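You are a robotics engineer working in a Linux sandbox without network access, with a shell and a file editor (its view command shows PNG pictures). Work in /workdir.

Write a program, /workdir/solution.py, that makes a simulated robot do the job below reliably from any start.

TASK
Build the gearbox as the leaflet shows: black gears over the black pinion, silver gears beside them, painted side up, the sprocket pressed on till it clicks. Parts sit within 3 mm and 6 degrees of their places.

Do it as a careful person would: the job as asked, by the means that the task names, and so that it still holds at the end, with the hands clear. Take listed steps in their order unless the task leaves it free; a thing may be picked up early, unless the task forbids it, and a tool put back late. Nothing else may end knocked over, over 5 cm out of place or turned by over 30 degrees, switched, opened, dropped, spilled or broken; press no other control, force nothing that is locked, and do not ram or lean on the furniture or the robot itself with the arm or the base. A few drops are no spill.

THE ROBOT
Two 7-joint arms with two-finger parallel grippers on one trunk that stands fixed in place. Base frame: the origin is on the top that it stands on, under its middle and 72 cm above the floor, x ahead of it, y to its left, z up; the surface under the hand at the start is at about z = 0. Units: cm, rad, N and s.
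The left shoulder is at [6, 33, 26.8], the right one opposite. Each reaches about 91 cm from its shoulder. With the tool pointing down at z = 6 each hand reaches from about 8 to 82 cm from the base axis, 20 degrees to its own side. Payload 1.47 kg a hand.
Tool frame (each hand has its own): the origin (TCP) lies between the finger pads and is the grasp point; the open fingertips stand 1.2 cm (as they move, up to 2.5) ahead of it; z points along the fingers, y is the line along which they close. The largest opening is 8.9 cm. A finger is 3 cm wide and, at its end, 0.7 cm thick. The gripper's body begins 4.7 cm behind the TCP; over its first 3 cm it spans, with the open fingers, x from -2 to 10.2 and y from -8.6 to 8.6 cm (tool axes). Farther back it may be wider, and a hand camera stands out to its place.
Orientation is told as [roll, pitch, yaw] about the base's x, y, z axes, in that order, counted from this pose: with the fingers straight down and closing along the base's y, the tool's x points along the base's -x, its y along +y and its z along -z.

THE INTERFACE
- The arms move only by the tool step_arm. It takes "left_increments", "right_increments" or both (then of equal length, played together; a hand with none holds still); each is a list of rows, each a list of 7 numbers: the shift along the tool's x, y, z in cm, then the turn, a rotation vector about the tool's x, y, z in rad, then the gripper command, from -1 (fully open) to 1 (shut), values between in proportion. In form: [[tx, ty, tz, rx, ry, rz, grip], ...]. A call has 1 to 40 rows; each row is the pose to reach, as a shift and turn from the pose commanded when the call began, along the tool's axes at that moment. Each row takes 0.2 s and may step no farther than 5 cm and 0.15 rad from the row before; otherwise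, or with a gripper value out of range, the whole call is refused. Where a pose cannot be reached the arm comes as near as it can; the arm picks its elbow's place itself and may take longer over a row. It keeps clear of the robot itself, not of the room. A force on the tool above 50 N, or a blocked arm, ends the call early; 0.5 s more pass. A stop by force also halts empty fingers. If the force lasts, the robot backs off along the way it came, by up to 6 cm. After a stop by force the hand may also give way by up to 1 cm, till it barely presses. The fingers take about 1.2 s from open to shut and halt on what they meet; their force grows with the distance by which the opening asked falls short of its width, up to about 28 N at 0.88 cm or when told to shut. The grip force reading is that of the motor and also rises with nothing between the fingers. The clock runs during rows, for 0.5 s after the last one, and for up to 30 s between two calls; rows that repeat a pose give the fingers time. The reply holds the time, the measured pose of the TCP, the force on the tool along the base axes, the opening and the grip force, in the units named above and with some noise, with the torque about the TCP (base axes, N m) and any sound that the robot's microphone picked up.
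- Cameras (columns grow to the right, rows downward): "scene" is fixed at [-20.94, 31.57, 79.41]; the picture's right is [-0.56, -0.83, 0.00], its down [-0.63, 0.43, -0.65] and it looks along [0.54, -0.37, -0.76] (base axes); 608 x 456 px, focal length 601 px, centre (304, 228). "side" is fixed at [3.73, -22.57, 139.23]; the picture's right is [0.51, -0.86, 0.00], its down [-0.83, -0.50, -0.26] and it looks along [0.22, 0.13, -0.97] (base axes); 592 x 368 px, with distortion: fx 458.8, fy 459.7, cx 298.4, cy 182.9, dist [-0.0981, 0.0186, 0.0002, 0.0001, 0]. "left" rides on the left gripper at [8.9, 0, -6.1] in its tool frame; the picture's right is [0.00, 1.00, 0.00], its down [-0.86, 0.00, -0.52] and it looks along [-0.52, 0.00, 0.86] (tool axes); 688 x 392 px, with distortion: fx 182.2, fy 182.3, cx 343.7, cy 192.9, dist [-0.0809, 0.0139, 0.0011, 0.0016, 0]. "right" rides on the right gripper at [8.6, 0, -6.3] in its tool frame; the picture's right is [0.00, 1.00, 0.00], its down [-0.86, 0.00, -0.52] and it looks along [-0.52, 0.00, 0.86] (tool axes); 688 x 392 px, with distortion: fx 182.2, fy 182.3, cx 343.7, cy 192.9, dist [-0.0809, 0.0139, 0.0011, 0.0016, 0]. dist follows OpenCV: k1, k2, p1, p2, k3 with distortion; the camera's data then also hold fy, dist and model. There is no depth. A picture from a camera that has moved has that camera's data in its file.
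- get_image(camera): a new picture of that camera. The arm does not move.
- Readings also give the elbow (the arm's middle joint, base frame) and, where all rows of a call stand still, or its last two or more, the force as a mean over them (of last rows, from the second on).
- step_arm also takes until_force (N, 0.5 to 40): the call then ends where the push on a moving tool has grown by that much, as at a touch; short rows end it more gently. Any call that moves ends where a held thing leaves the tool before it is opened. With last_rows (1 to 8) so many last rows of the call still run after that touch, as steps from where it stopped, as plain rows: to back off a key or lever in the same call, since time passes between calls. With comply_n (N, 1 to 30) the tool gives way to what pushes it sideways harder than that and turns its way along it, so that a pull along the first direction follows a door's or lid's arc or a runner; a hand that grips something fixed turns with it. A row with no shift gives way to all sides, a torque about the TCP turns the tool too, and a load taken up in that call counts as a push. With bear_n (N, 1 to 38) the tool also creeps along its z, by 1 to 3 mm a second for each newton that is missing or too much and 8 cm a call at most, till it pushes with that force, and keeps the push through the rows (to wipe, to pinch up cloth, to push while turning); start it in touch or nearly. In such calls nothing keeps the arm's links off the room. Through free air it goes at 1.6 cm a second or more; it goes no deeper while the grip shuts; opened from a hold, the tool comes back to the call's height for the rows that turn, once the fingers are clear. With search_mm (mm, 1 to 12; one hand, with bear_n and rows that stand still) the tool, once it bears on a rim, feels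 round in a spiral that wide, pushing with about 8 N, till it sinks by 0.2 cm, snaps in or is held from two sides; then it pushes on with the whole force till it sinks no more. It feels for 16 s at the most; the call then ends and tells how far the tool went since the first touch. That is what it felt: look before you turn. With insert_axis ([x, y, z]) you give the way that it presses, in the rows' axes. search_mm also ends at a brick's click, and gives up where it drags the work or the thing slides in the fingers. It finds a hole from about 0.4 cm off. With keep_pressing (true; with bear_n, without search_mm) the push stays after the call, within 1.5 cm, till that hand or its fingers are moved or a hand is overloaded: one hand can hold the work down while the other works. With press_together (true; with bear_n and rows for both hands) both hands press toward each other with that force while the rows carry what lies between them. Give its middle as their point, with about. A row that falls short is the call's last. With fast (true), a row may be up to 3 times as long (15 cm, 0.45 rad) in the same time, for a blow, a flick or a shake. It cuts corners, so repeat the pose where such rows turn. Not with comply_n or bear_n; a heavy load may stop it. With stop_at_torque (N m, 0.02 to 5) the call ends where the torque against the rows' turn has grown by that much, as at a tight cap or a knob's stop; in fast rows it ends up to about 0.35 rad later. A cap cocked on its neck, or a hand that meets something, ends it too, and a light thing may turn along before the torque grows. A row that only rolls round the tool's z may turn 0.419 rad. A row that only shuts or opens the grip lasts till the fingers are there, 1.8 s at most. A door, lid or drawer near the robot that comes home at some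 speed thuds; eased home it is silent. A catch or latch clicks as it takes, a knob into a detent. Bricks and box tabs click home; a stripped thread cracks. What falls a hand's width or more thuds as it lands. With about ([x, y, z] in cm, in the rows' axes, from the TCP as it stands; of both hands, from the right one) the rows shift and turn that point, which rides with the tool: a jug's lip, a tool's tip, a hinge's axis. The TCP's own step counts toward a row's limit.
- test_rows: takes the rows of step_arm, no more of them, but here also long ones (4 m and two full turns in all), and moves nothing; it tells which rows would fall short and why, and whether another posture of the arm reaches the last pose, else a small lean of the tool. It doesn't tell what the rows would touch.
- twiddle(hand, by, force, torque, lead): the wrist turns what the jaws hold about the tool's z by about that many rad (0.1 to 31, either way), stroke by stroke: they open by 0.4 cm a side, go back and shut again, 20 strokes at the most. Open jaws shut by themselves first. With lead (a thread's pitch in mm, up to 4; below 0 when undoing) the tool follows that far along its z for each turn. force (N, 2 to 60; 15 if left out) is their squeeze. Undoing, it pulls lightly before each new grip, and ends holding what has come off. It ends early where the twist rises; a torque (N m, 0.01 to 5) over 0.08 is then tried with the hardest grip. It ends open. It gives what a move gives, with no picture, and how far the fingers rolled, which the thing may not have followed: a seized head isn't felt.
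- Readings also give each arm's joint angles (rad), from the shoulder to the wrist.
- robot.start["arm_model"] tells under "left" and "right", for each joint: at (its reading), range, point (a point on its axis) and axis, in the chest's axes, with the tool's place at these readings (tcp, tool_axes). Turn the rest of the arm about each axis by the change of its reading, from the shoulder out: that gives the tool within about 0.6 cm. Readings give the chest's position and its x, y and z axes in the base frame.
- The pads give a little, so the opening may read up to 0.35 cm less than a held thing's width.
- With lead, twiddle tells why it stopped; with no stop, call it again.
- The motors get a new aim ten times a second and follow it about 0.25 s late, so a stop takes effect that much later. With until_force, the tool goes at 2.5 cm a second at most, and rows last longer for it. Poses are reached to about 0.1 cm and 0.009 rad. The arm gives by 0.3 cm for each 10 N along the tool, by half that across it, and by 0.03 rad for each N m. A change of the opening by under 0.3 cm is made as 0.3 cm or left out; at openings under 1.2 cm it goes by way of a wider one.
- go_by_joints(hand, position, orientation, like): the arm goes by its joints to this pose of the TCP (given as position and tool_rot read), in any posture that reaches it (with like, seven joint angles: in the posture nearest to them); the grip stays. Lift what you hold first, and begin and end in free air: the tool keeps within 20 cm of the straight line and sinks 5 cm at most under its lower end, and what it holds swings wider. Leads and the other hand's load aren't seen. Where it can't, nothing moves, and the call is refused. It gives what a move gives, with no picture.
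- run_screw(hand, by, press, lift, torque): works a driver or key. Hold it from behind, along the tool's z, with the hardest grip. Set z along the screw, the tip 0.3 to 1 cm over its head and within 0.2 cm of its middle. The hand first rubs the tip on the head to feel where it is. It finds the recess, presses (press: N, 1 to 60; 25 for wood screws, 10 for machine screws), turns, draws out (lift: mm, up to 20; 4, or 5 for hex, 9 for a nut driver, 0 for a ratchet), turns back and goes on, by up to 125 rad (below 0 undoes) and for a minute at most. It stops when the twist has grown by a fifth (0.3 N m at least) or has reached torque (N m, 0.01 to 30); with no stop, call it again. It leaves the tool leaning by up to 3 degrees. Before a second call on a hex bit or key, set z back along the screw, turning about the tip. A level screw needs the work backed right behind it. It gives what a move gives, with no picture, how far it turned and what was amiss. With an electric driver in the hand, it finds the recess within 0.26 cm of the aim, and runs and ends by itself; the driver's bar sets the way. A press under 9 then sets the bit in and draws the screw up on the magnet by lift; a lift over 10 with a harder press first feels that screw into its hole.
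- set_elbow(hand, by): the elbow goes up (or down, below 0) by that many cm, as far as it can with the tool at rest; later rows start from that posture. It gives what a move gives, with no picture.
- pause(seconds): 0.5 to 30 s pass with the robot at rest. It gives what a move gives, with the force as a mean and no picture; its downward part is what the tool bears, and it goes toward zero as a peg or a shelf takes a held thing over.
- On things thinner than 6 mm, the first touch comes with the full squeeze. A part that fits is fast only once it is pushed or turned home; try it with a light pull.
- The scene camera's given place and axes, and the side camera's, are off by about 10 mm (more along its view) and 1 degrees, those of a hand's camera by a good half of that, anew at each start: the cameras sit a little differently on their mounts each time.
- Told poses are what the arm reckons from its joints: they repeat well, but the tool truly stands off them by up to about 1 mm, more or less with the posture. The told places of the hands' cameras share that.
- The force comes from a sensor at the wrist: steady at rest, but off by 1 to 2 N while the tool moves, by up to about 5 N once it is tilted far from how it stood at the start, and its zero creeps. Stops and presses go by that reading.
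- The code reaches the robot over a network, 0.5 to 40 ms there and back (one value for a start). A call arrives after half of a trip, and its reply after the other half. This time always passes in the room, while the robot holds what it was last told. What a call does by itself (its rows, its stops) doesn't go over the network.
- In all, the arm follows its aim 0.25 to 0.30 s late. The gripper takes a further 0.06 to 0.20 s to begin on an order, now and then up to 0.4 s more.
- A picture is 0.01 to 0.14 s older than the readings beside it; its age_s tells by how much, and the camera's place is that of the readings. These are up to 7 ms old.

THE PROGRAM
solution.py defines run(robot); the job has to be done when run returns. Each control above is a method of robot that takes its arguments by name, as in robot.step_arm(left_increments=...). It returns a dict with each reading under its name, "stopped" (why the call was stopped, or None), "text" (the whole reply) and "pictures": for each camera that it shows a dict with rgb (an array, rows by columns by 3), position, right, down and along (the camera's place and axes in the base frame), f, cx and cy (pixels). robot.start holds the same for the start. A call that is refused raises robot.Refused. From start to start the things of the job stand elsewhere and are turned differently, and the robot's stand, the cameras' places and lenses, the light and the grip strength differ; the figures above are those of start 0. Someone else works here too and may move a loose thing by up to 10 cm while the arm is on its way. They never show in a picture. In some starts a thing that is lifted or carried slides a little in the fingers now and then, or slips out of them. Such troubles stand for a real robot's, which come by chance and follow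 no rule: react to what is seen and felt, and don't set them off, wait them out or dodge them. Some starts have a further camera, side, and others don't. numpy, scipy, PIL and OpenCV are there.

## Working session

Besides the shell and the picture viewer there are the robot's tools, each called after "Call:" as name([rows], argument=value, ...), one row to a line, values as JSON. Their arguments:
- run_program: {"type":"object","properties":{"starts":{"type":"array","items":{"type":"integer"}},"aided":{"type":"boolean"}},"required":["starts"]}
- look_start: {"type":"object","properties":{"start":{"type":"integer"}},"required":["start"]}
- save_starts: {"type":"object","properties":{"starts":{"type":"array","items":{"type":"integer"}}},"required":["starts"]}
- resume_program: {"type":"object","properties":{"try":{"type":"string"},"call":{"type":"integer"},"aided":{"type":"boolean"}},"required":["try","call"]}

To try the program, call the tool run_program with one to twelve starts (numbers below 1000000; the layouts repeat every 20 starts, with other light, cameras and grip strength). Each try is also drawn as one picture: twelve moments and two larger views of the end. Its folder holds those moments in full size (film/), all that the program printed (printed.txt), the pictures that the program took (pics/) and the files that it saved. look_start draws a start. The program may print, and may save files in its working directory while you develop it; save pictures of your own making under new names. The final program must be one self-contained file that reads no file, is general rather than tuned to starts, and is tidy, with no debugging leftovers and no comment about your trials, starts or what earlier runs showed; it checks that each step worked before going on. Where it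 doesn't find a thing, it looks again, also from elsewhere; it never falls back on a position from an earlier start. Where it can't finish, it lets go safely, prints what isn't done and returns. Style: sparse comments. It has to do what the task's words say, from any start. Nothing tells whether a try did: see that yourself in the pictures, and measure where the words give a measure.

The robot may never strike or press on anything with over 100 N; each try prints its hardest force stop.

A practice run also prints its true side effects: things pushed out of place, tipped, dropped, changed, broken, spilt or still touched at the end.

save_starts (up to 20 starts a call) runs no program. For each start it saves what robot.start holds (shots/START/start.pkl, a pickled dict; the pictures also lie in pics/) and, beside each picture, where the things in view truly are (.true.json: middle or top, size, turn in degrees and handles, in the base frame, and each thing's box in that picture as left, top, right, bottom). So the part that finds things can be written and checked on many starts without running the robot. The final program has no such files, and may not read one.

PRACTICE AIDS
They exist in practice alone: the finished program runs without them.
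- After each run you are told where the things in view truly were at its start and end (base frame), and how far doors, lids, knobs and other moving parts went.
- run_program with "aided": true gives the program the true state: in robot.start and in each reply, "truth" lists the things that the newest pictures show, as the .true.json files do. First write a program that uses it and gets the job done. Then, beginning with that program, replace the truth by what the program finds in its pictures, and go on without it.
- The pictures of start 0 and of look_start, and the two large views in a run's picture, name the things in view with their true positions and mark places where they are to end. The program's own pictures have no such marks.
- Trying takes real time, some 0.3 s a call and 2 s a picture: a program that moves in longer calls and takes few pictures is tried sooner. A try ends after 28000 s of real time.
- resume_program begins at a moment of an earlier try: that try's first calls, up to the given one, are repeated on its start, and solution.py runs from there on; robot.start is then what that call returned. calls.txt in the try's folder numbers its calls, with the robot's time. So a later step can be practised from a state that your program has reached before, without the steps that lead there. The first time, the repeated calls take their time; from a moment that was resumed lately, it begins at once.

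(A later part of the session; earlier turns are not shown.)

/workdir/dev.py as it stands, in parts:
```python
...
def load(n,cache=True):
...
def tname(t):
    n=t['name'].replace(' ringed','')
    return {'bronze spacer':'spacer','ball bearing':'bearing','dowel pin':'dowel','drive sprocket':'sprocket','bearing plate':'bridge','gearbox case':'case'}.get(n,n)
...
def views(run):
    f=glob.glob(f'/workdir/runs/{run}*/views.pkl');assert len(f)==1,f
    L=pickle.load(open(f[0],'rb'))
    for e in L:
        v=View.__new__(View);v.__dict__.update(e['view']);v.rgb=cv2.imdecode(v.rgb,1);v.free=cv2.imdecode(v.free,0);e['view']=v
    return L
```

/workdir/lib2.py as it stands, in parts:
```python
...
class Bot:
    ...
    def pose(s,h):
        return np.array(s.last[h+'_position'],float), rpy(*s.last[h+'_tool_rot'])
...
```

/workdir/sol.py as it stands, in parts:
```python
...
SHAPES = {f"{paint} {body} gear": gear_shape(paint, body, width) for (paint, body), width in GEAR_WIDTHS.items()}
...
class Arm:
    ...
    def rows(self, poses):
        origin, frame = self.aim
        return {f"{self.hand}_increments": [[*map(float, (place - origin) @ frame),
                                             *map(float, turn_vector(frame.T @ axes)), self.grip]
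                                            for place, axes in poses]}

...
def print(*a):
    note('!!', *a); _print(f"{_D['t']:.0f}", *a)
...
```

```bash
cd /workdir && cut -c1-230 runs/026_start41/notes.txt | head -120
```

```text
67 v21 survey 114 18 []
67 v21 grasp pinion shaft [44.00 4.99 6.60] 0.00 right 0.95 [44.00 4.99 11.50] [53.73 0.79 11.50 2.36 0.00 0.00 0.00] True
98 v22 last look [0.02 -0.09 0.00] 0.83 0.82
104 v22 grip 1.48 [-0.40 0.00 -0.10] [0.03 -0.00 0.01]
104 v23 held [0.02 -0.00 9.61] fit [-0.00 -0.13 0.00] 0.75 free [-0.07 -0.14 0.13] 0.40
109 v23 text ['heard: thud'] opening 8.89 2.11
109 v23 SABOTAGE [44.00 4.91 24.61]
111 v23 !! pinion shaft: it slipped out of the fingers
120 v26 grasp pinion shaft [44.06 4.97 6.60] 0.00 right 1.20 [44.06 4.97 11.50] [53.76 0.78 11.50 2.62 0.00 0.00 0.00] True
128 v27 last look [-0.02 -0.05 0.00] 0.81 0.81
133 v27 grip 1.48 [0.00 0.40 0.50] [-0.00 0.00 0.08]
133 v28 held [-0.04 0.00 9.68] fit [0.02 -0.08 0.00] 0.76 free [-0.08 -0.09 0.23] 0.87
138 v29 case [28.51 -2.13 1.39] -0.00 0.88 0.80
144 v30 case [28.56 -2.09 1.52] 0.00 0.92 0.88
144 v30 held [-0.04 0.00 9.68] fit [-0.02 -0.09 -0.00] 0.79 free [0.04 -0.08 -0.05] 0.18
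150 v30 thread [0.00 0.00] [-0.03 -0.00] [-0.04 0.06] 0.98 False [-2.20 -1.60 4.40]
156 v31 case [28.53 -2.11 1.45] -0.00 0.90 0.82
156 v31 inspect pinion shaft -0.00 0.78
156 v31 grasp plain shaft [43.98 -1.04 7.30] 0.00 right 0.90 [43.98 -1.04 11.80] [49.64 0.70 11.80 2.27 0.00 0.00 0.00] True
160 v32 last look [0.07 -0.02 0.00] 0.73 0.64
166 v32 grip 1.48 [0.00 0.30 0.10] [-0.03 0.04 -0.01]
166 v33 held [-0.02 -0.00 9.89] fit [-0.07 -0.07 0.00] 0.39 free [-0.02 -0.06 -0.06] -0.21
172 v33 text ['heard: thud'] opening 8.89 2.11
172 v33 SABOTAGE [36.25 -1.57 24.86]
175 v33 !! plain shaft: it slipped out of the fingers
183 v36 grasp plain shaft [36.25 -1.67 6.90] 0.00 right 0.92 [36.25 -1.67 11.40] [43.55 0.80 11.40 2.11 0.00 0.00 0.00] True
191 v37 last look [0.01 -0.02 0.00] 0.59 0.64
198 v37 grip 1.48 [-0.20 -0.10 0.20] [0.01 0.01 0.05]
198 v38 held [0.03 0.00 9.95] fit [0.01 -0.05 0.00] 0.53 free [-0.02 -0.05 0.10] 0.65
202 v39 case [28.54 -2.09 1.41] -0.00 0.92 0.80
208 v40 case [28.57 -2.11 1.47] -0.00 0.91 0.85
208 v40 held [0.03 0.00 9.95] fit [-0.02 -0.05 -0.00] 0.48 free [-0.04 -0.05 -0.02] -0.24
214 v40 thread [0.00 0.00] [0.04 0.02] [-0.06 0.08] 1.04 False [-1.60 -1.60 4.50]
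220 v41 case [28.51 -2.09 1.44] -0.00 0.88 0.84
220 v41 inspect plain shaft -0.25 0.29
226 v41 grasp dowel [24.07 -17.84 3.00] 0.00 left 1.57 [24.07 -17.84 5.68] [53.95 -1.23 5.68 2.54 0.00 0.00 0.00] True
237 v42 last look [-0.13 -0.04 0.00] 0.78 0.73
242 v42 grip 0.82 [0.30 -0.30 -0.10] [-0.00 -0.04 0.00]
242 v43 held [-0.05 -0.00 3.78] fit [-0.04 -0.16 -0.00] 0.40 free [-1.36 -0.23 0.80] -12.26
246 v43 SABOTAGE [23.95 -17.91 8.09]
248 v43 !! dowel: it slipped out of the fingers
250 v43 grasp dowel [24.06 -21.99 3.00] 0.00 left 1.16 [24.06 -21.99 5.68] [57.88 -1.25 5.68 2.04 0.00 0.00 0.00] True
257 v44 last look [-0.17 -0.01 0.00] 0.80 0.72
262 v44 grip 0.82 [0.00 -0.20 -0.10] [-0.03 -0.01 -0.09]
262 v45 held [-0.02 -0.00 3.69] fit [-0.07 -0.20 0.00] 0.64 free [-0.40 -0.20 0.10] -9.38
268 v46 case [28.49 -1.93 1.41] -0.00 0.85 0.89
268 v46 held [-0.02 -0.00 3.69] fit [-0.12 -0.11 0.00] 0.62 free [-0.89 -0.15 0.79] 1.15
272 v46 thread [0.00 0.00] [0.03 -0.09] [0.05 -0.05] 9.28 True [1.20 -2.10 -1.50]
277 v46 dowel held -0.12 9.44
300 v46 pressed 0.64 0.05 [-0.03 0.01 0.09]
309 v47 odd posture left [-15.0, 52.39, 34.91] [0.618, -1.421, -0.775, 2.841, -0.764, 1.642, -1.161]
324 v54 odd posture left [-16.62, 23.3, 43.6] [2.909, 1.068, -2.182, 2.635, 0.815, 1.393, 0.188]
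327 v55 odd posture left [5.61, 18.71, 52.9] [1.953, 0.532, -1.894, 2.314, 0.572, 1.089, -0.284]
329 v56 odd posture left [0.2, 15.91, 50.42] [2.079, 0.784, -2.461, 2.704, 0.51, 1.148, -0.763]
330 v57 odd posture left [-0.29, 15.11, 49.8] [2.065, 0.831, -2.548, 2.562, 0.438, 1.339, -0.754]
333 v57 odd posture left [1.2, 21.8, 53.92] [2.152, 0.581, -2.723, 2.194, 0.229, 1.489, -2.218]
372 v68 grasp dowel [24.03 -17.84 3.00] 0.00 left 1.57 [24.03 -17.84 5.68] [53.94 -1.23 5.68 2.28 0.00 0.00 0.00] True
382 v69 last look [-0.16 0.00 0.00] 0.76 0.70
387 v69 grip 0.82 [-0.10 -0.40 0.20] [0.02 -0.01 -0.01]
387 v70 held [0.01 -0.00 3.77] fit [-0.10 -0.21 0.00] 0.42 free [-1.04 -0.23 0.46] -14.64
392 v71 case [28.53 -1.92 1.48] -0.00 0.86 0.84
392 v71 held [0.01 -0.00 3.77] fit [-0.16 0.03 0.00] 0.49 free [-0.96 -0.12 0.71] -2.88
396 v71 thread [0.00 0.00] [0.03 -0.00] [0.02 -0.01] 9.34 True [-0.20 -0.80 0.40]
402 v71 dowel held 0.00 9.22
425 v71 pressed 0.88 -0.00 [-0.04 -0.06 0.03]
426 v71 grasp shift drum [44.04 -7.55 6.80] 0.00 left 0.98 [44.04 -7.55 10.16] [55.60 -0.82 10.16 2.39 0.00 0.00 0.00] True
432 v72 last look [-0.04 0.07 0.00] 0.69 0.62
438 v72 grip 3.20 [0.30 -0.10 0.20] [-0.01 0.01 0.02]
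438 v73 held [-0.01 0.00 8.28] fit [-0.04 0.05 0.00] 0.55 free [-0.18 0.04 0.17] 0.13
445 v73 text ['heard: thud'] opening 3.82 8.85
445 v73 SABOTAGE [39.36 -7.30 23.26]
447 v73 !! shift drum: it slipped out of the fingers
456 v75 odd posture left [-1.1, 10.7, 45.2] [2.107, 0.885, -1.532, 1.859, 0.909, 1.358, 0.853]
456 v76 grasp shift drum [39.29 -7.28 6.40] 0.00 left 1.01 [39.29 -7.28 9.76] [52.25 -0.88 9.76 2.45 0.00 0.00 0.00] True
463 v77 last look [0.04 -0.04 0.00] 0.65 0.59
470 v77 grip 3.20 [0.00 0.00 0.00] [0.02 -0.04 -0.04]
470 v78 held [-0.03 -0.00 8.22] fit [-0.08 0.05 0.00] 0.51 free [-0.22 0.04 0.13] -0.06
475 v78 odd posture left [-0.61, 23.38, 54.21] [2.639, 0.391, -1.728, 2.053, 0.419, 1.187, -0.84]
475 v79 case [28.54 -1.89 1.42] -0.00 0.83 0.77
476 v79 odd posture left [-0.68, 23.41, 54.18] [2.641, 0.393, -1.73, 2.053, 0.421, 1.187, -0.84]
480 v80 case [28.48 -1.91 1.48] 0.00 0.87 0.82
480 v80 held [-0.03 -0.00 8.22] fit [-0.06 0.05 0.00] 0.23 free [-0.04 0.04 0.09] 1.13
486 v80 thread [0.00 0.00] [0.03 0.00] [-0.02 -0.05] 1.06 True [0.00 -0.70 -2.60]
491 v80 odd posture left [0.59, 22.89, 54.29] [2.539, 0.358, -1.583, 2.126, 0.408, 1.063, -0.824]
492 v81 case [28.50 -1.91 1.49] -0.00 0.91 0.87
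492 v81 inspect shift drum -0.25 0.28
498 v81 odd posture left [1.09, 21.8, 53.89] [2.161, 0.581, -2.726, 2.197, 0.223, 1.484, -2.217]
498 v81 {'step_arm': [186, 579, 414], 'get_image': [82, 69, 0], 'test_rows': [18, 31, 0], 'step_arm_touch': [28, 116, 83]}
```

```bash
cd /workdir && grep -v " test \| case \| held " runs/026_start46/notes.txt | cut -c1-200 | head -120
```

```text
60 v16 odd posture right [5.3, -15.19, 50.69] [-1.253, -0.557, 1.941, 1.834, 0.564, 1.148, -1.079]
63 v17 odd posture right [2.87, -13.2, 48.78] [-1.148, -0.723, 1.557, 2.04, 0.777, 1.232, 0.089]
70 v21 survey 120 18 []
70 v21 grasp pinion shaft [44.00 -4.97 6.60] 0.00 right 0.83 [44.00 -4.97 11.50] [47.22 0.64 11.50 2.47 0.00 0.00 0.00] True
101 v22 last look [-0.09 -0.02 0.00] 0.83 0.81
107 v22 grip 1.48 [0.60 -0.20 -0.10] [0.01 0.01 0.01]
123 v25 thread [0.00 0.00] [0.05 -0.03] [0.10 0.03] 0.96 True [-0.10 0.00 0.40]
129 v26 inspect pinion shaft -0.00 0.78
129 v26 grasp plain shaft [43.98 -10.99 7.30] 0.00 right 0.76 [43.98 -10.99 11.80] [43.89 0.53 11.80 2.36 0.00 0.00 0.00] True
133 v27 last look [-0.07 0.04 0.00] 0.73 0.58
139 v27 grip 1.48 [0.60 -0.30 -0.10] [-0.00 0.01 -0.03]
154 v30 thread [0.00 0.00] [0.00 -0.01] [0.06 0.02] 2.95 True [-0.10 0.10 0.20]
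157 v30 thread [0.14 0.00] [0.15 0.06] [0.15 0.05] 2.93 True [-0.60 0.30 0.50]
160 v30 thread [0.07 0.12] [0.00 0.11] [0.06 0.14] 2.95 True [-0.50 0.00 0.30]
164 v30 thread [-0.07 0.12] [-0.06 0.08] [-0.01 0.13] 2.95 True [-0.40 0.20 0.10]
167 v30 thread [-0.14 0.00] [-0.11 -0.02] [-0.10 -0.00] 2.95 True [-0.30 -0.10 0.40]
171 v30 thread [-0.07 -0.12] [-0.11 -0.11] [-0.09 -0.09] 2.94 True [-0.50 0.20 0.40]
174 v30 thread [0.07 -0.12] [0.07 -0.07] [0.10 -0.10] 2.95 True [-0.50 -0.30 0.20]
178 v30 thread [0.28 0.00] [0.27 -0.00] [0.32 0.02] 2.93 True [-0.30 -0.20 0.30]
181 v30 thread [0.23 0.16] [0.22 0.10] [0.23 0.15] 2.92 True [-0.60 0.10 0.30]
184 v30 thread [0.09 0.27] [0.04 0.31] [0.12 0.30] 2.93 True [-0.60 0.10 -0.10]
188 v30 thread [-0.09 0.27] [-0.14 0.28] [-0.10 0.33] 2.91 True [-0.70 0.10 0.40]
191 v30 thread [-0.23 0.16] [-0.23 0.12] [-0.19 0.16] 2.94 True [-0.50 0.00 0.40]
195 v30 thread [-0.28 0.00] [-0.33 -0.01] [-0.26 0.01] 2.93 True [-0.30 0.20 0.20]
198 v30 thread [-0.23 -0.16] [-0.25 -0.15] [-0.22 -0.10] 2.92 True [-0.20 0.00 0.20]
201 v30 thread [-0.09 -0.27] [-0.06 -0.29] [-0.07 -0.26] 2.93 True [-0.40 -0.10 0.20]
205 v30 thread [0.09 -0.27] [-0.02 -0.25] [0.08 -0.25] 2.92 True [-0.40 0.30 0.30]
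208 v30 thread [0.23 -0.16] [0.21 -0.22] [0.24 -0.17] 2.90 True [-0.70 0.10 0.50]
209 v30 !! plain shaft: it does not go into its seat
211 v30 set down [40.97 3.71 11.37] [270.00 -0.29] tilt 0.00 drop 0.00 -14.16
234 v33 grasp plain shaft [40.87 9.22 2.36] 92.43 right 28.29 [40.88 12.68 4.51] [57.47 0.92 4.51 2.49 0.00 -0.56 -0.00] False
251 v34 last look [0.04 -0.03 0.00] 0.46 0.46
254 v34 odd posture right [26.09, -12.58, 34.89] [0.663, 1.166, 0.784, 0.979, -0.88, 1.789, -0.227]
256 v34 grip 1.48 [-0.20 0.10 -1.10] [0.02 -0.01 -0.03]
260 v35 set down [41.00 1.92 10.37] [270.00 58.00] tilt 2.51 drop 0.00 -6.13
288 v38 grasp plain shaft [41.00 3.89 6.90] 0.00 right 1.11 [41.00 3.89 11.40] [50.85 0.81 11.40 2.91 0.00 0.00 0.00] True
295 v39 last look [0.01 0.04 0.00] 0.77 0.74
301 v39 grip 1.48 [0.00 0.30 0.20] [0.03 -0.04 -0.02]
318 v42 thread [0.00 0.00] [0.01 0.02] [0.07 0.03] 0.99 False [0.70 -0.40 3.90]
324 v43 inspect plain shaft -0.25 0.30
324 v43 grasp red silver gear [16.93 17.79 0.70] 0.00 right 1.20 [16.93 17.79 2.33] [51.95 1.36 2.33 1.36 0.00 0.00 0.00] True
334 v44 last look [-0.14 0.07 0.00] 0.87 0.88
340 v44 grip 5.64 [0.10 -0.10 -0.20] [0.02 0.02 0.03]
344 v45 set down [41.00 2.86 5.19] [270.00 52.44] tilt 52.50 drop 0.00 37.19
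346 v45 !! red silver gear: it slipped out of the fingers
364 v48 grasp red silver gear [20.12 16.66 1.89] 24.79 left 35.01 [20.77 16.68 3.57] [22.01 -0.84 3.57 0.88 0.00 1.01 0.00] False
374 v49 last look [0.13 -0.05 0.00] 0.83 0.85
379 v49 grip 5.59 [-0.50 -0.30 -0.30] [0.00 -0.00 -0.01]
384 v50 set down [41.00 16.48 4.65] [90.00 -37.51] tilt 120.00 drop 0.00 -2.39
391 v50 !! red silver gear: it slipped out of the fingers
403 v53 grasp red silver gear [40.60 12.84 2.20] 180.00 left 13.01 [40.60 12.84 3.84] [40.04 -0.53 3.84 3.41 0.00 0.00 0.00] False
419 v54 last look [-0.04 -0.02 0.00] 0.79 0.77
424 v54 grip 5.56 [0.40 0.20 0.40] [0.01 0.00 0.05]
428 v55 set down [41.01 3.98 3.89] [90.00 0.00] tilt 180.00 drop 0.00 -14.61
453 v58 grasp red silver gear [41.10 3.95 2.20] 180.00 left 13.20 [41.10 3.95 3.84] [45.56 -0.69 3.84 2.26 0.00 0.00 0.00] False
470 v59 last look [-0.05 -0.01 0.00] 0.77 0.79
475 v59 grip 5.56 [-0.30 0.40 -0.10] [-0.01 -0.03 -0.01]
479 v60 set down [41.01 3.97 3.83] [90.00 0.00] tilt 180.00 drop 0.00 -14.81
502 v63 grasp red silver gear [41.04 3.99 2.20] 180.00 left 13.17 [41.04 3.99 3.84] [45.49 -0.69 3.84 2.26 0.00 0.00 0.00] False
519 v64 last look [-0.06 -0.02 0.00] 0.79 0.78
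524 v64 grip 5.56 [0.20 0.60 0.20] [0.05 -0.02 0.01]
528 v65 set down [41.01 3.98 3.85] [90.00 -0.11] tilt 180.00 drop 0.00 -14.81
551 v68 grasp red silver gear [41.13 4.01 2.20] 180.00 left 13.02 [41.13 4.01 3.84] [45.55 -0.69 3.84 3.05 0.00 0.00 0.00] False
568 v69 last look [-0.07 -0.05 0.00] 0.81 0.82
573 v69 grip 5.56 [0.20 0.70 -0.30] [-0.04 -0.00 0.04]
577 v70 set down [41.01 4.02 3.88] [90.00 0.29] tilt 180.00 drop 0.00 -14.80
601 v73 grasp red silver gear [41.09 3.99 2.20] 180.00 left 13.03 [41.09 3.99 3.84] [45.52 -0.69 3.84 2.79 0.00 0.00 0.00] False
618 v74 last look [-0.03 -0.00 0.00] 0.78 0.81
623 v74 grip 5.59 [0.50 0.80 0.10] [0.07 -0.03 0.01]
627 v75 set down [41.01 3.94 3.85] [90.00 0.17] tilt 180.00 drop 0.00 -14.81
641 v75 !! red silver gear: it does not come to lie level
660 v81 odd posture left [5.8, 17.79, 52.41] [-1.236, -0.443, 1.981, 1.909, 0.452, 1.094, -1.005]
664 v82 odd posture left [2.51, 16.01, 50.99] [-1.061, -0.607, 1.529, 2.117, 0.677, 1.148, 0.141]
702 v97 grasp red silver gear [41.02 3.98 2.20] 180.00 right 13.26 [41.02 4.23 3.84] [51.11 0.82 3.84 2.39 0.00 0.00 0.00] False
742 v98 last look [-0.07 -0.02 0.00] 0.72 0.80
747 v98 grip 5.56 [-0.40 0.00 0.30] [0.01 0.02 0.03]
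751 v99 set down [41.01 4.27 3.87] [270.00 0.17] tilt 180.00 drop 0.00 -14.73
789 v105 odd posture left [7.21, 15.41, 50.81] [-1.374, -0.531, 2.072, 1.777, 0.508, 1.147, -1.035]
792 v106 odd posture left [4.7, 14.51, 50.08] [-1.215, -0.635, 1.656, 1.995, 0.696, 1.182, 0.159]
830 v121 grasp red silver gear [41.06 4.00 2.20] 180.00 right 13.16 [41.06 4.00 3.84] [50.97 0.81 3.84 2.12 0.00 0.00 0.00] False
870 v122 last look [-0.12 0.02 0.00] 0.76 0.76
875 v122 grip 5.59 [-0.40 0.20 0.50] [0.07 0.04 -0.01]
879 v123 set down [41.01 4.02 3.83] [270.00 0.11] tilt 180.00 drop 0.00 -14.74
915 v129 odd posture left [6.69, 15.39, 50.8] [-1.342, -0.532, 2.04, 1.794, 0.518, 1.145, -1.045]
918 v130 odd posture left [4.1, 14.11, 49.7] [-1.189, -0.665, 1.618, 2.012, 0.731, 1.199, 0.133]
936 v135 odd posture right [-18.38, -48.49, 33.89] [0.445, -1.459, -0.738, 2.869, -0.742, 1.66, -1.307]
951 v142 odd posture right [-18.9, -24.22, 40.6] [2.96, 1.194, -2.236, 2.71, 0.827, 1.475, 0.155]
954 v143 odd posture right [3.9, -17.91, 52.33] [2.026, 0.593, -2.011, 2.393, 0.602, 1.11, -0.358]
956 v144 odd posture right [0.39, -15.3, 50.02] [2.044, 0.813, -2.517, 2.735, 0.483, 1.161, -0.841]
956 v145 grasp red silver gear [41.05 4.06 2.20] 180.00 right 13.77 [41.17 3.84 3.84] [50.93 0.81 3.84 1.86 0.00 0.00 0.00] False
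990 v145 odd posture right [21.3, -32.11, 52.3] [2.871, -0.457, -1.922, 1.941, -0.492, 1.091, -0.935]
995 v145 odd posture right [27.39, -32.11, 47.5] [2.967, -0.707, -2.054, 2.019, -0.806, 0.93, -0.74]
995 v146 last look [-0.12 0.02 0.00] 0.79 0.73
996 v146 odd posture right [27.31, -32.2, 47.5] [2.957, -0.705, -2.046, 2.03, -0.806, 0.922, -0.747]
998 v146 odd posture right [29.0, -32.4, 45.71] [2.967, -0.791, -2.065, 2.023, -0.909, 0.913, -0.689]
1000 v146 odd posture right [29.0, -32.4, 45.71] [2.967, -0.789, -2.065, 2.025, -0.909, 0.911, -0.689]
1000 v146 grip 5.56 [-0.20 0.10 0.50] [0.04 -0.00 0.02]
1002 v147 odd posture right [28.21, -32.9, 46.58] [2.93, -0.757, -2.007, 2.021, -0.866, 0.953, -0.712]
1004 v147 odd posture right [24.21, -34.4, 50.37] [2.777, -0.604, -1.759, 1.929, -0.649, 1.169, -0.833]
1004 v147 set down [41.01 3.72 3.86] [270.00 0.11] tilt 180.00 drop 0.00 -14.74
1006 v147 odd posture right [22.29, -33.3, 51.7] [2.806, -0.511, -1.831, 1.944, -0.552, 1.121, -0.368]
1012 v147 odd posture right [27.7, -32.3, 47.2] [2.958, -0.721, -2.054, 2.033, -0.826, 0.915, -0.209]
1015 v147 odd posture right [29.09, -32.6, 45.6] [2.957, -0.796, -2.053, 2.028, -0.918, 0.92, -0.155]
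1017 v147 odd posture right [29.09, -32.6, 45.6] [2.957, -0.796, -2.053, 2.028, -0.918, 0.92, -0.155]
1018 v147 odd posture right [28.5, -33.0, 46.3] [2.925, -0.768, -2.005, 2.026, -0.881, 0.953, -0.176]
1020 v147 odd posture right [23.0, -34.91, 51.2] [2.719, -0.578, -1.639, 1.833, -0.595, 1.314, -0.335]
1041 v153 odd posture left [5.19, 16.8, 51.81] [-1.213, -0.489, 1.939, 1.897, 0.504, 1.114, -1.045]
1044 v154 odd posture left [2.21, 14.7, 49.91] [-1.084, -0.668, 1.525, 2.098, 0.73, 1.189, 0.112]
1062 v159 odd posture right [-15.7, -53.4, 25.3] [0.627, -1.745, -0.81, 2.829, -0.874, 1.951, -1.19]
1071 v164 odd posture right [24.4, -33.01, 50.22] [2.857, -0.613, -1.763, 1.925, -0.658, 1.178, -0.229]
1074 v165 odd posture right [12.82, -33.0, 55.8] [2.257, -0.147, -1.578, 2.182, -0.175, 0.965, 0.777]
1081 v169 grasp red silver gear [40.95 3.93 2.20] 180.00 right 13.63 [40.70 4.36 3.84] [50.99 0.82 3.84 1.87 0.00 0.00 0.00] False
1116 v169 odd posture right [30.32, -37.02, 43.51] [2.761, -0.972, -1.527, 1.888, -0.984, 1.424, -0.62]
1121 v169 odd posture right [32.52, -36.4, 39.88] [2.819, -1.075, -1.756, 1.986, -1.166, 1.218, -0.552]
1121 v170 last look [-0.14 0.00 0.00] 0.81 0.73
1122 v170 odd posture right [32.51, -36.2, 39.99] [2.826, -1.07, -1.756, 1.984, -1.164, 1.225, -0.546]
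1124 v170 odd posture right [33.0, -35.8, 38.99] [2.848, -1.1, -1.813, 1.99, -1.213, 1.183, -0.529]
1126 v170 odd posture right [33.0, -35.89, 39.0] [2.847, -1.1, -1.813, 1.991, -1.213, 1.183, -0.529]
1126 v170 grip 5.64 [-0.30 0.40 0.40] [-0.03 0.01 -0.03]
1128 v171 odd posture right [32.69, -36.39, 39.6] [2.822, -1.087, -1.752, 1.988, -1.182, 1.232, -0.539]
```

```bash
cd /workdir && awk '$1>128 && $1<400' runs/026_start46/notes.txt | grep -v "thread \[[^0]\|thread \[0.[12]" | cut -c1-220; grep -n "slipped" -B6 runs/026_start46/notes.txt | tail -8 | cut -c1-200; ls runs/026_start46/ | head; cat > tmp/v1.py <<'EOF'
from dev import *
L=views('026_start46')
out=[]
for i in (28,29,30):
    e=L[i];v=e['view']
    print(i,e['by'],e['held'] and e['held'][1][0],v.tcp,[ (t['name'],t['centre'],t.get('tilt'),t.get('turn')) for t in (e['truth'] or []) if 'plain' in t['name']])
    out.append(cv2.resize(v.rgb[40:330,200:490,::-1],None,fx=1.7,fy=1.7,interpolation=cv2.INTER_CUBIC))
cv2.imwrite('tmp/a.png',np.hstack(out))
EOF
./py tmp/v1.py
```

```text
129 v26 case [28.38 -11.98 1.45] -0.00 0.90 0.88
129 v26 inspect pinion shaft -0.00 0.78
129 v26 grasp plain shaft [43.98 -10.99 7.30] 0.00 right 0.76 [43.98 -10.99 11.80] [43.89 0.53 11.80 2.36 0.00 0.00 0.00] True
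133 v27 last look [-0.07 0.04 0.00] 0.73 0.58
139 v27 grip 1.48 [0.60 -0.30 -0.10] [-0.00 0.01 -0.03]
139 v28 held [0.04 0.00 9.87] fit [-0.03 0.05 0.00] 0.35 free [-0.01 0.04 0.04] 0.43
144 v29 case [28.40 -11.95 1.46] -0.00 0.91 0.86
150 v30 case [28.40 -11.95 1.50] -0.00 0.91 0.87
150 v30 held [0.04 0.00 9.87] fit [0.28 0.03 0.00] 0.42 free [0.36 0.03 -0.01] 0.30
154 v30 thread [0.00 0.00] [0.00 -0.01] [0.06 0.02] 2.95 True [-0.10 0.10 0.20]
160 v30 thread [0.07 0.12] [0.00 0.11] [0.06 0.14] 2.95 True [-0.50 0.00 0.30]
174 v30 thread [0.07 -0.12] [0.07 -0.07] [0.10 -0.10] 2.95 True [-0.50 -0.30 0.20]
184 v30 thread [0.09 0.27] [0.04 0.31] [0.12 0.30] 2.93 True [-0.60 0.10 -0.10]
205 v30 thread [0.09 -0.27] [-0.02 -0.25] [0.08 -0.25] 2.92 True [-0.40 0.30 0.30]
209 v30 !! plain shaft: it does not go into its seat
211 v30 set down [40.97 3.71 11.37] [270.00 -0.29] tilt 0.00 drop 0.00 -14.16
234 v33 grasp plain shaft [40.87 9.22 2.36] 92.43 right 28.29 [40.88 12.68 4.51] [57.47 0.92 4.51 2.49 0.00 -0.56 -0.00] False
251 v34 last look [0.04 -0.03 0.00] 0.46 0.46
254 v34 odd posture right [26.09, -12.58, 34.89] [0.663, 1.166, 0.784, 0.979, -0.88, 1.789, -0.227]
256 v34 grip 1.48 [-0.20 0.10 -1.10] [0.02 -0.01 -0.03]
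256 v35 held [-6.51 -0.00 6.28] fit [0.02 0.04 0.00] 0.41 free [-0.28 0.04 0.20] -0.42
260 v35 set down [41.00 1.92 10.37] [270.00 58.00] tilt 2.51 drop 0.00 -6.13
288 v38 grasp plain shaft [41.00 3.89 6.90] 0.00 right 1.11 [41.00 3.89 11.40] [50.85 0.81 11.40 2.91 0.00 0.00 0.00] True
295 v39 last look [0.01 0.04 0.00] 0.77 0.74
301 v39 grip 1.48 [0.00 0.30 0.20] [0.03 -0.04 -0.02]
301 v40 held [0.07 0.00 9.88] fit [0.01 0.05 0.00] 0.44 free [0.11 0.05 0.00] 0.79
307 v41 case [28.40 -11.97 1.41] -0.00 0.93 0.85
312 v42 case [28.40 -11.98 1.49] -0.00 0.91 0.87
312 v42 held [0.07 0.00 9.88] fit [-0.05 0.02 -0.00] 0.43 free [0.02 0.02 -0.04] 0.12
318 v42 thread [0.00 0.00] [0.01 0.02] [0.07 0.03] 0.99 False [0.70 -0.40 3.90]
324 v43 case [28.38 -11.94 1.47] -0.00 0.90 0.87
324 v43 inspect plain shaft -0.25 0.30
324 v43 grasp red silver gear [16.93 17.79 0.70] 0.00 right 1.20 [16.93 17.79 2.33] [51.95 1.36 2.33 1.36 0.00 0.00 0.00] True
334 v44 last look [-0.14 0.07 0.00] 0.87 0.88
340 v44 grip 5.64 [0.10 -0.10 -0.20] [0.02 0.02 0.03]
340 v45 held [0.02 0.00 2.36] fit [0.01 0.04 0.00] 0.86 free [0.08 0.04 -0.06] 0.04
344 v45 test right  row 15: joint 7 at its end (1 is at the shoulder); short by 0.3 cm and 1.187 rad; another 
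344 v45 test right  row 15: joint 7 at its end (1 is at the shoulder); short by 0.3 cm and 1.292 rad; another 
344 v45 set down [41.00 2.86 5.19] [270.00 52.44] tilt 52.50 drop 0.00 37.19
346 v45 text ['heard: thud', 'stopped in row 5 (right hand): the held thing left the tool; the commanded pose is now the measured one'] opening 8.87 1.24
346 v45 !! red silver gear: it slipped out of the fingers
356 v48 test right  row 15: joint 7 at its end (1 is at the shoulder); short by 0.2 cm and 0.925 rad; another 
364 v48 grasp red silver gear [20.12 16.66 1.89] 24.79 left 35.01 [20.77 16.68 3.57] [22.01 -0.84 3.57 0.88 0.00 1.01 0.00] False
374 v49 last look [0.13 -0.05 0.00] 0.83 0.85
379 v49 grip 5.59 [-0.50 -0.30 -0.30] [0.00 -0.00 -0.01]
379 v50 held [-1.75 0.00 1.54] fit [-0.00 -0.04 -0.00] 0.82 free [-0.07 -0.04 -0.01] -2.55
384 v50 test left h row 16: the arm would meet the robot's body; short by 0.2 cm and 1.169 rad; another postur
384 v50 set down [41.00 16.48 4.65] [90.00 -37.51] tilt 120.00 drop 0.00 -2.39
391 v50 text ['heard: thud', 'stopped in row 2 (left hand): the held thing left the tool; the commanded pose is now the measured one'] opening 3.25 8.81
391 v50 !! red silver gear: it slipped out of the fingers
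--
462-1926 v263 odd posture right [20.0, -31.19, 53.01] [2.902, -0.419, -1.85, 1.805, -0.426, 1.243, 2.22]
463-1930 v263 grasp red silver gear [40.95 3.92 2.20] 180.00 left 13.62 [40.95 3.92 3.84] [45.46 -0.69 3.84 2.00 0.00 0.00 0.00] False
464-1939 v264 last look [0.10 -0.02 0.00] 0.74 0.66
465-1944 v264 grip 5.53 [0.20 0.70 -1.20] [-0.01 -0.05 0.04]
466-1944 v265 held [-0.05 -0.00 0.98] fit [-0.03 -0.03 0.00] 0.62 free [0.29 -0.01 -0.28] 1.03
467-1946 v265 text ['stopped in row 5 (left hand): the held thing left the tool; the commanded pose is now the measured one'] opening 3.64 8.84
468:1946 v265 !! red silver gear: it slipped out of the fingers
calls.txt
film
film.png
notes.txt
pics
printed.txt
solution.py
views.pkl
28 pick [0.04 0.   9.87] [ 43.74 -11.05  11.74] [('plain shaft', [43.9, -11.0, 7.3], 1, None)]
29 bring [0.04 0.   9.87] [ 28.29 -12.02  24.86] [('plain shaft', [28.4, -12.0, 20.2], 1, None)]
30 bring [0.04 0.   9.87] [ 28.24 -12.05  15.23] [('plain shaft', [28.4, -12.0, 10.6], 1, None)]
```

View /workdir/tmp/a.png

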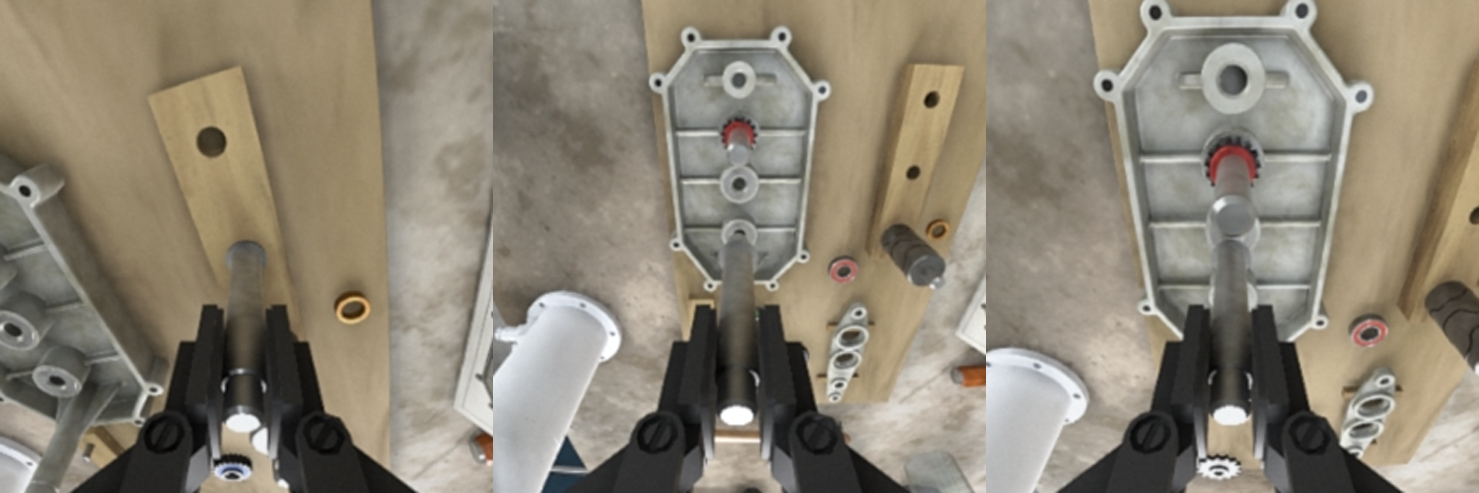

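```bash
cd /workdir && ls runs | tr '\n' ' ' && cat > tmp/slides.py <<'EOF'
from dev import *
import os
for run in sys.argv[1:]:
  for d in sorted(glob.glob(f'runs/{run}*')):
    if not os.path.exists(d+'/views.pkl'): continue
    L=pickle.load(open(d+'/views.pkl','rb')); rows=[]; ref=None; n=0
    for i,e in enumerate(L):
        if not e.get('held') or not e['truth']: continue
        v=e['view']; name,pose=e['held']
        c=v['tcp']+v['tool_axes']@(pose[0]+pose[1][:,2]*SHAPES[name].height/2)
        T=[t for t in e['truth'] if tname(t)==name and np.linalg.norm(np.array(t['centre'])-c)<2.5]
        if not T: continue
        off=(np.array(T[0]['centre'])-c)@v['tool_axes']; n+=1
        if abs(off[[0,2]]).max()>0.19 or (T[0].get('tilt') or 0)>2 and abs(pose[1][2,2])>0.99 and (T[0].get('tilt') or 0)<170: rows.append(f"   v{i} {e['by']} {name} {off} tilt {T[0].get('tilt')}")
    print(d,n); print('\n'.join(rows[:14]))
EOF
./py tmp/slides.py 022 023 024 026
```

```text
002_start0 003_start0 004_start0 005_start0 006_start0 007_start0 008_start0 009_start0 010_start0 011_start0 012_start0 013_start0 014_start0 015_start0 016_start0 017_start0 018_start0 019_start20 019_start21 020_start22 020_start23 020_start24 020_start25 020_start26 020_start27 020_start28 020_start29 020_start30 021_start31 021_start32 021_start33 021_start34 021_start35 021_start36 021_start37 021_start38 021_start39 022_start0 023_start21 023_start22 023_start24 023_start33 024_start0 025_start41 025_start43 025_start45 025_start46 025_start49 025_start52 025_start57 025_start59 026_start41 026_start46 runs/022_start0 22
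   v47 bring blue silver gear [-0.26  0.17  0.04] tilt 0
runs/023_start21 19
   v23 bring pinion shaft [0.33 0.12 0.01] tilt 1
   v24 bring pinion shaft [ 0.32  0.13 -0.05] tilt 1
   v27 bring plain shaft [ 0.39  0.09 -0.02] tilt 0
   v28 bring plain shaft [ 0.38  0.09 -0.02] tilt 0
   v31 bring red silver gear [ 0.26  0.07 -0.01] tilt 0
   v34 bring yellow black gear [0.3  0.12 0.01] tilt 0
   v37 bring yellow silver gear [0.24 0.05 0.04] tilt 0
   v40 bring blue black gear [0.31 0.1  0.01] tilt 0
   v59 bring spacer [ 0.34  0.1  -0.05] tilt 0
   v62 bring dowel [-0.22 -0.03 -0.01] tilt 2
   v64 bring dowel [-0.19 -0.05  0.01] tilt 2
   v73 bring bearing [0.19 0.03 0.04] tilt 0
runs/023_start22 19
   v37 bring yellow silver gear [-0.28  0.06 -0.02] tilt 0
   v40 bring blue black gear [-0.24  0.12  0.05] tilt 0
runs/023_start24 18
   v66 bring dowel [-0.28 -0.06  0.01] tilt 2
   v68 bring dowel [-0.23 -0.06  0.06] tilt 1
   v77 bring bearing [-0.2  -0.03 -0.03] tilt 0
runs/023_start33 2
   v23 bring pinion shaft [ 0.19 -0.13  0.02] tilt 1
   v24 bring pinion shaft [ 0.25 -0.03 -0.04] tilt 0
runs/026_start41 17
   v40 bring plain shaft [ 0.19 -0.17 -0.01] tilt 0
runs/026_start46 51
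   v230 pick red silver gear [ 0.22  0.13 -0.02] tilt 180
```

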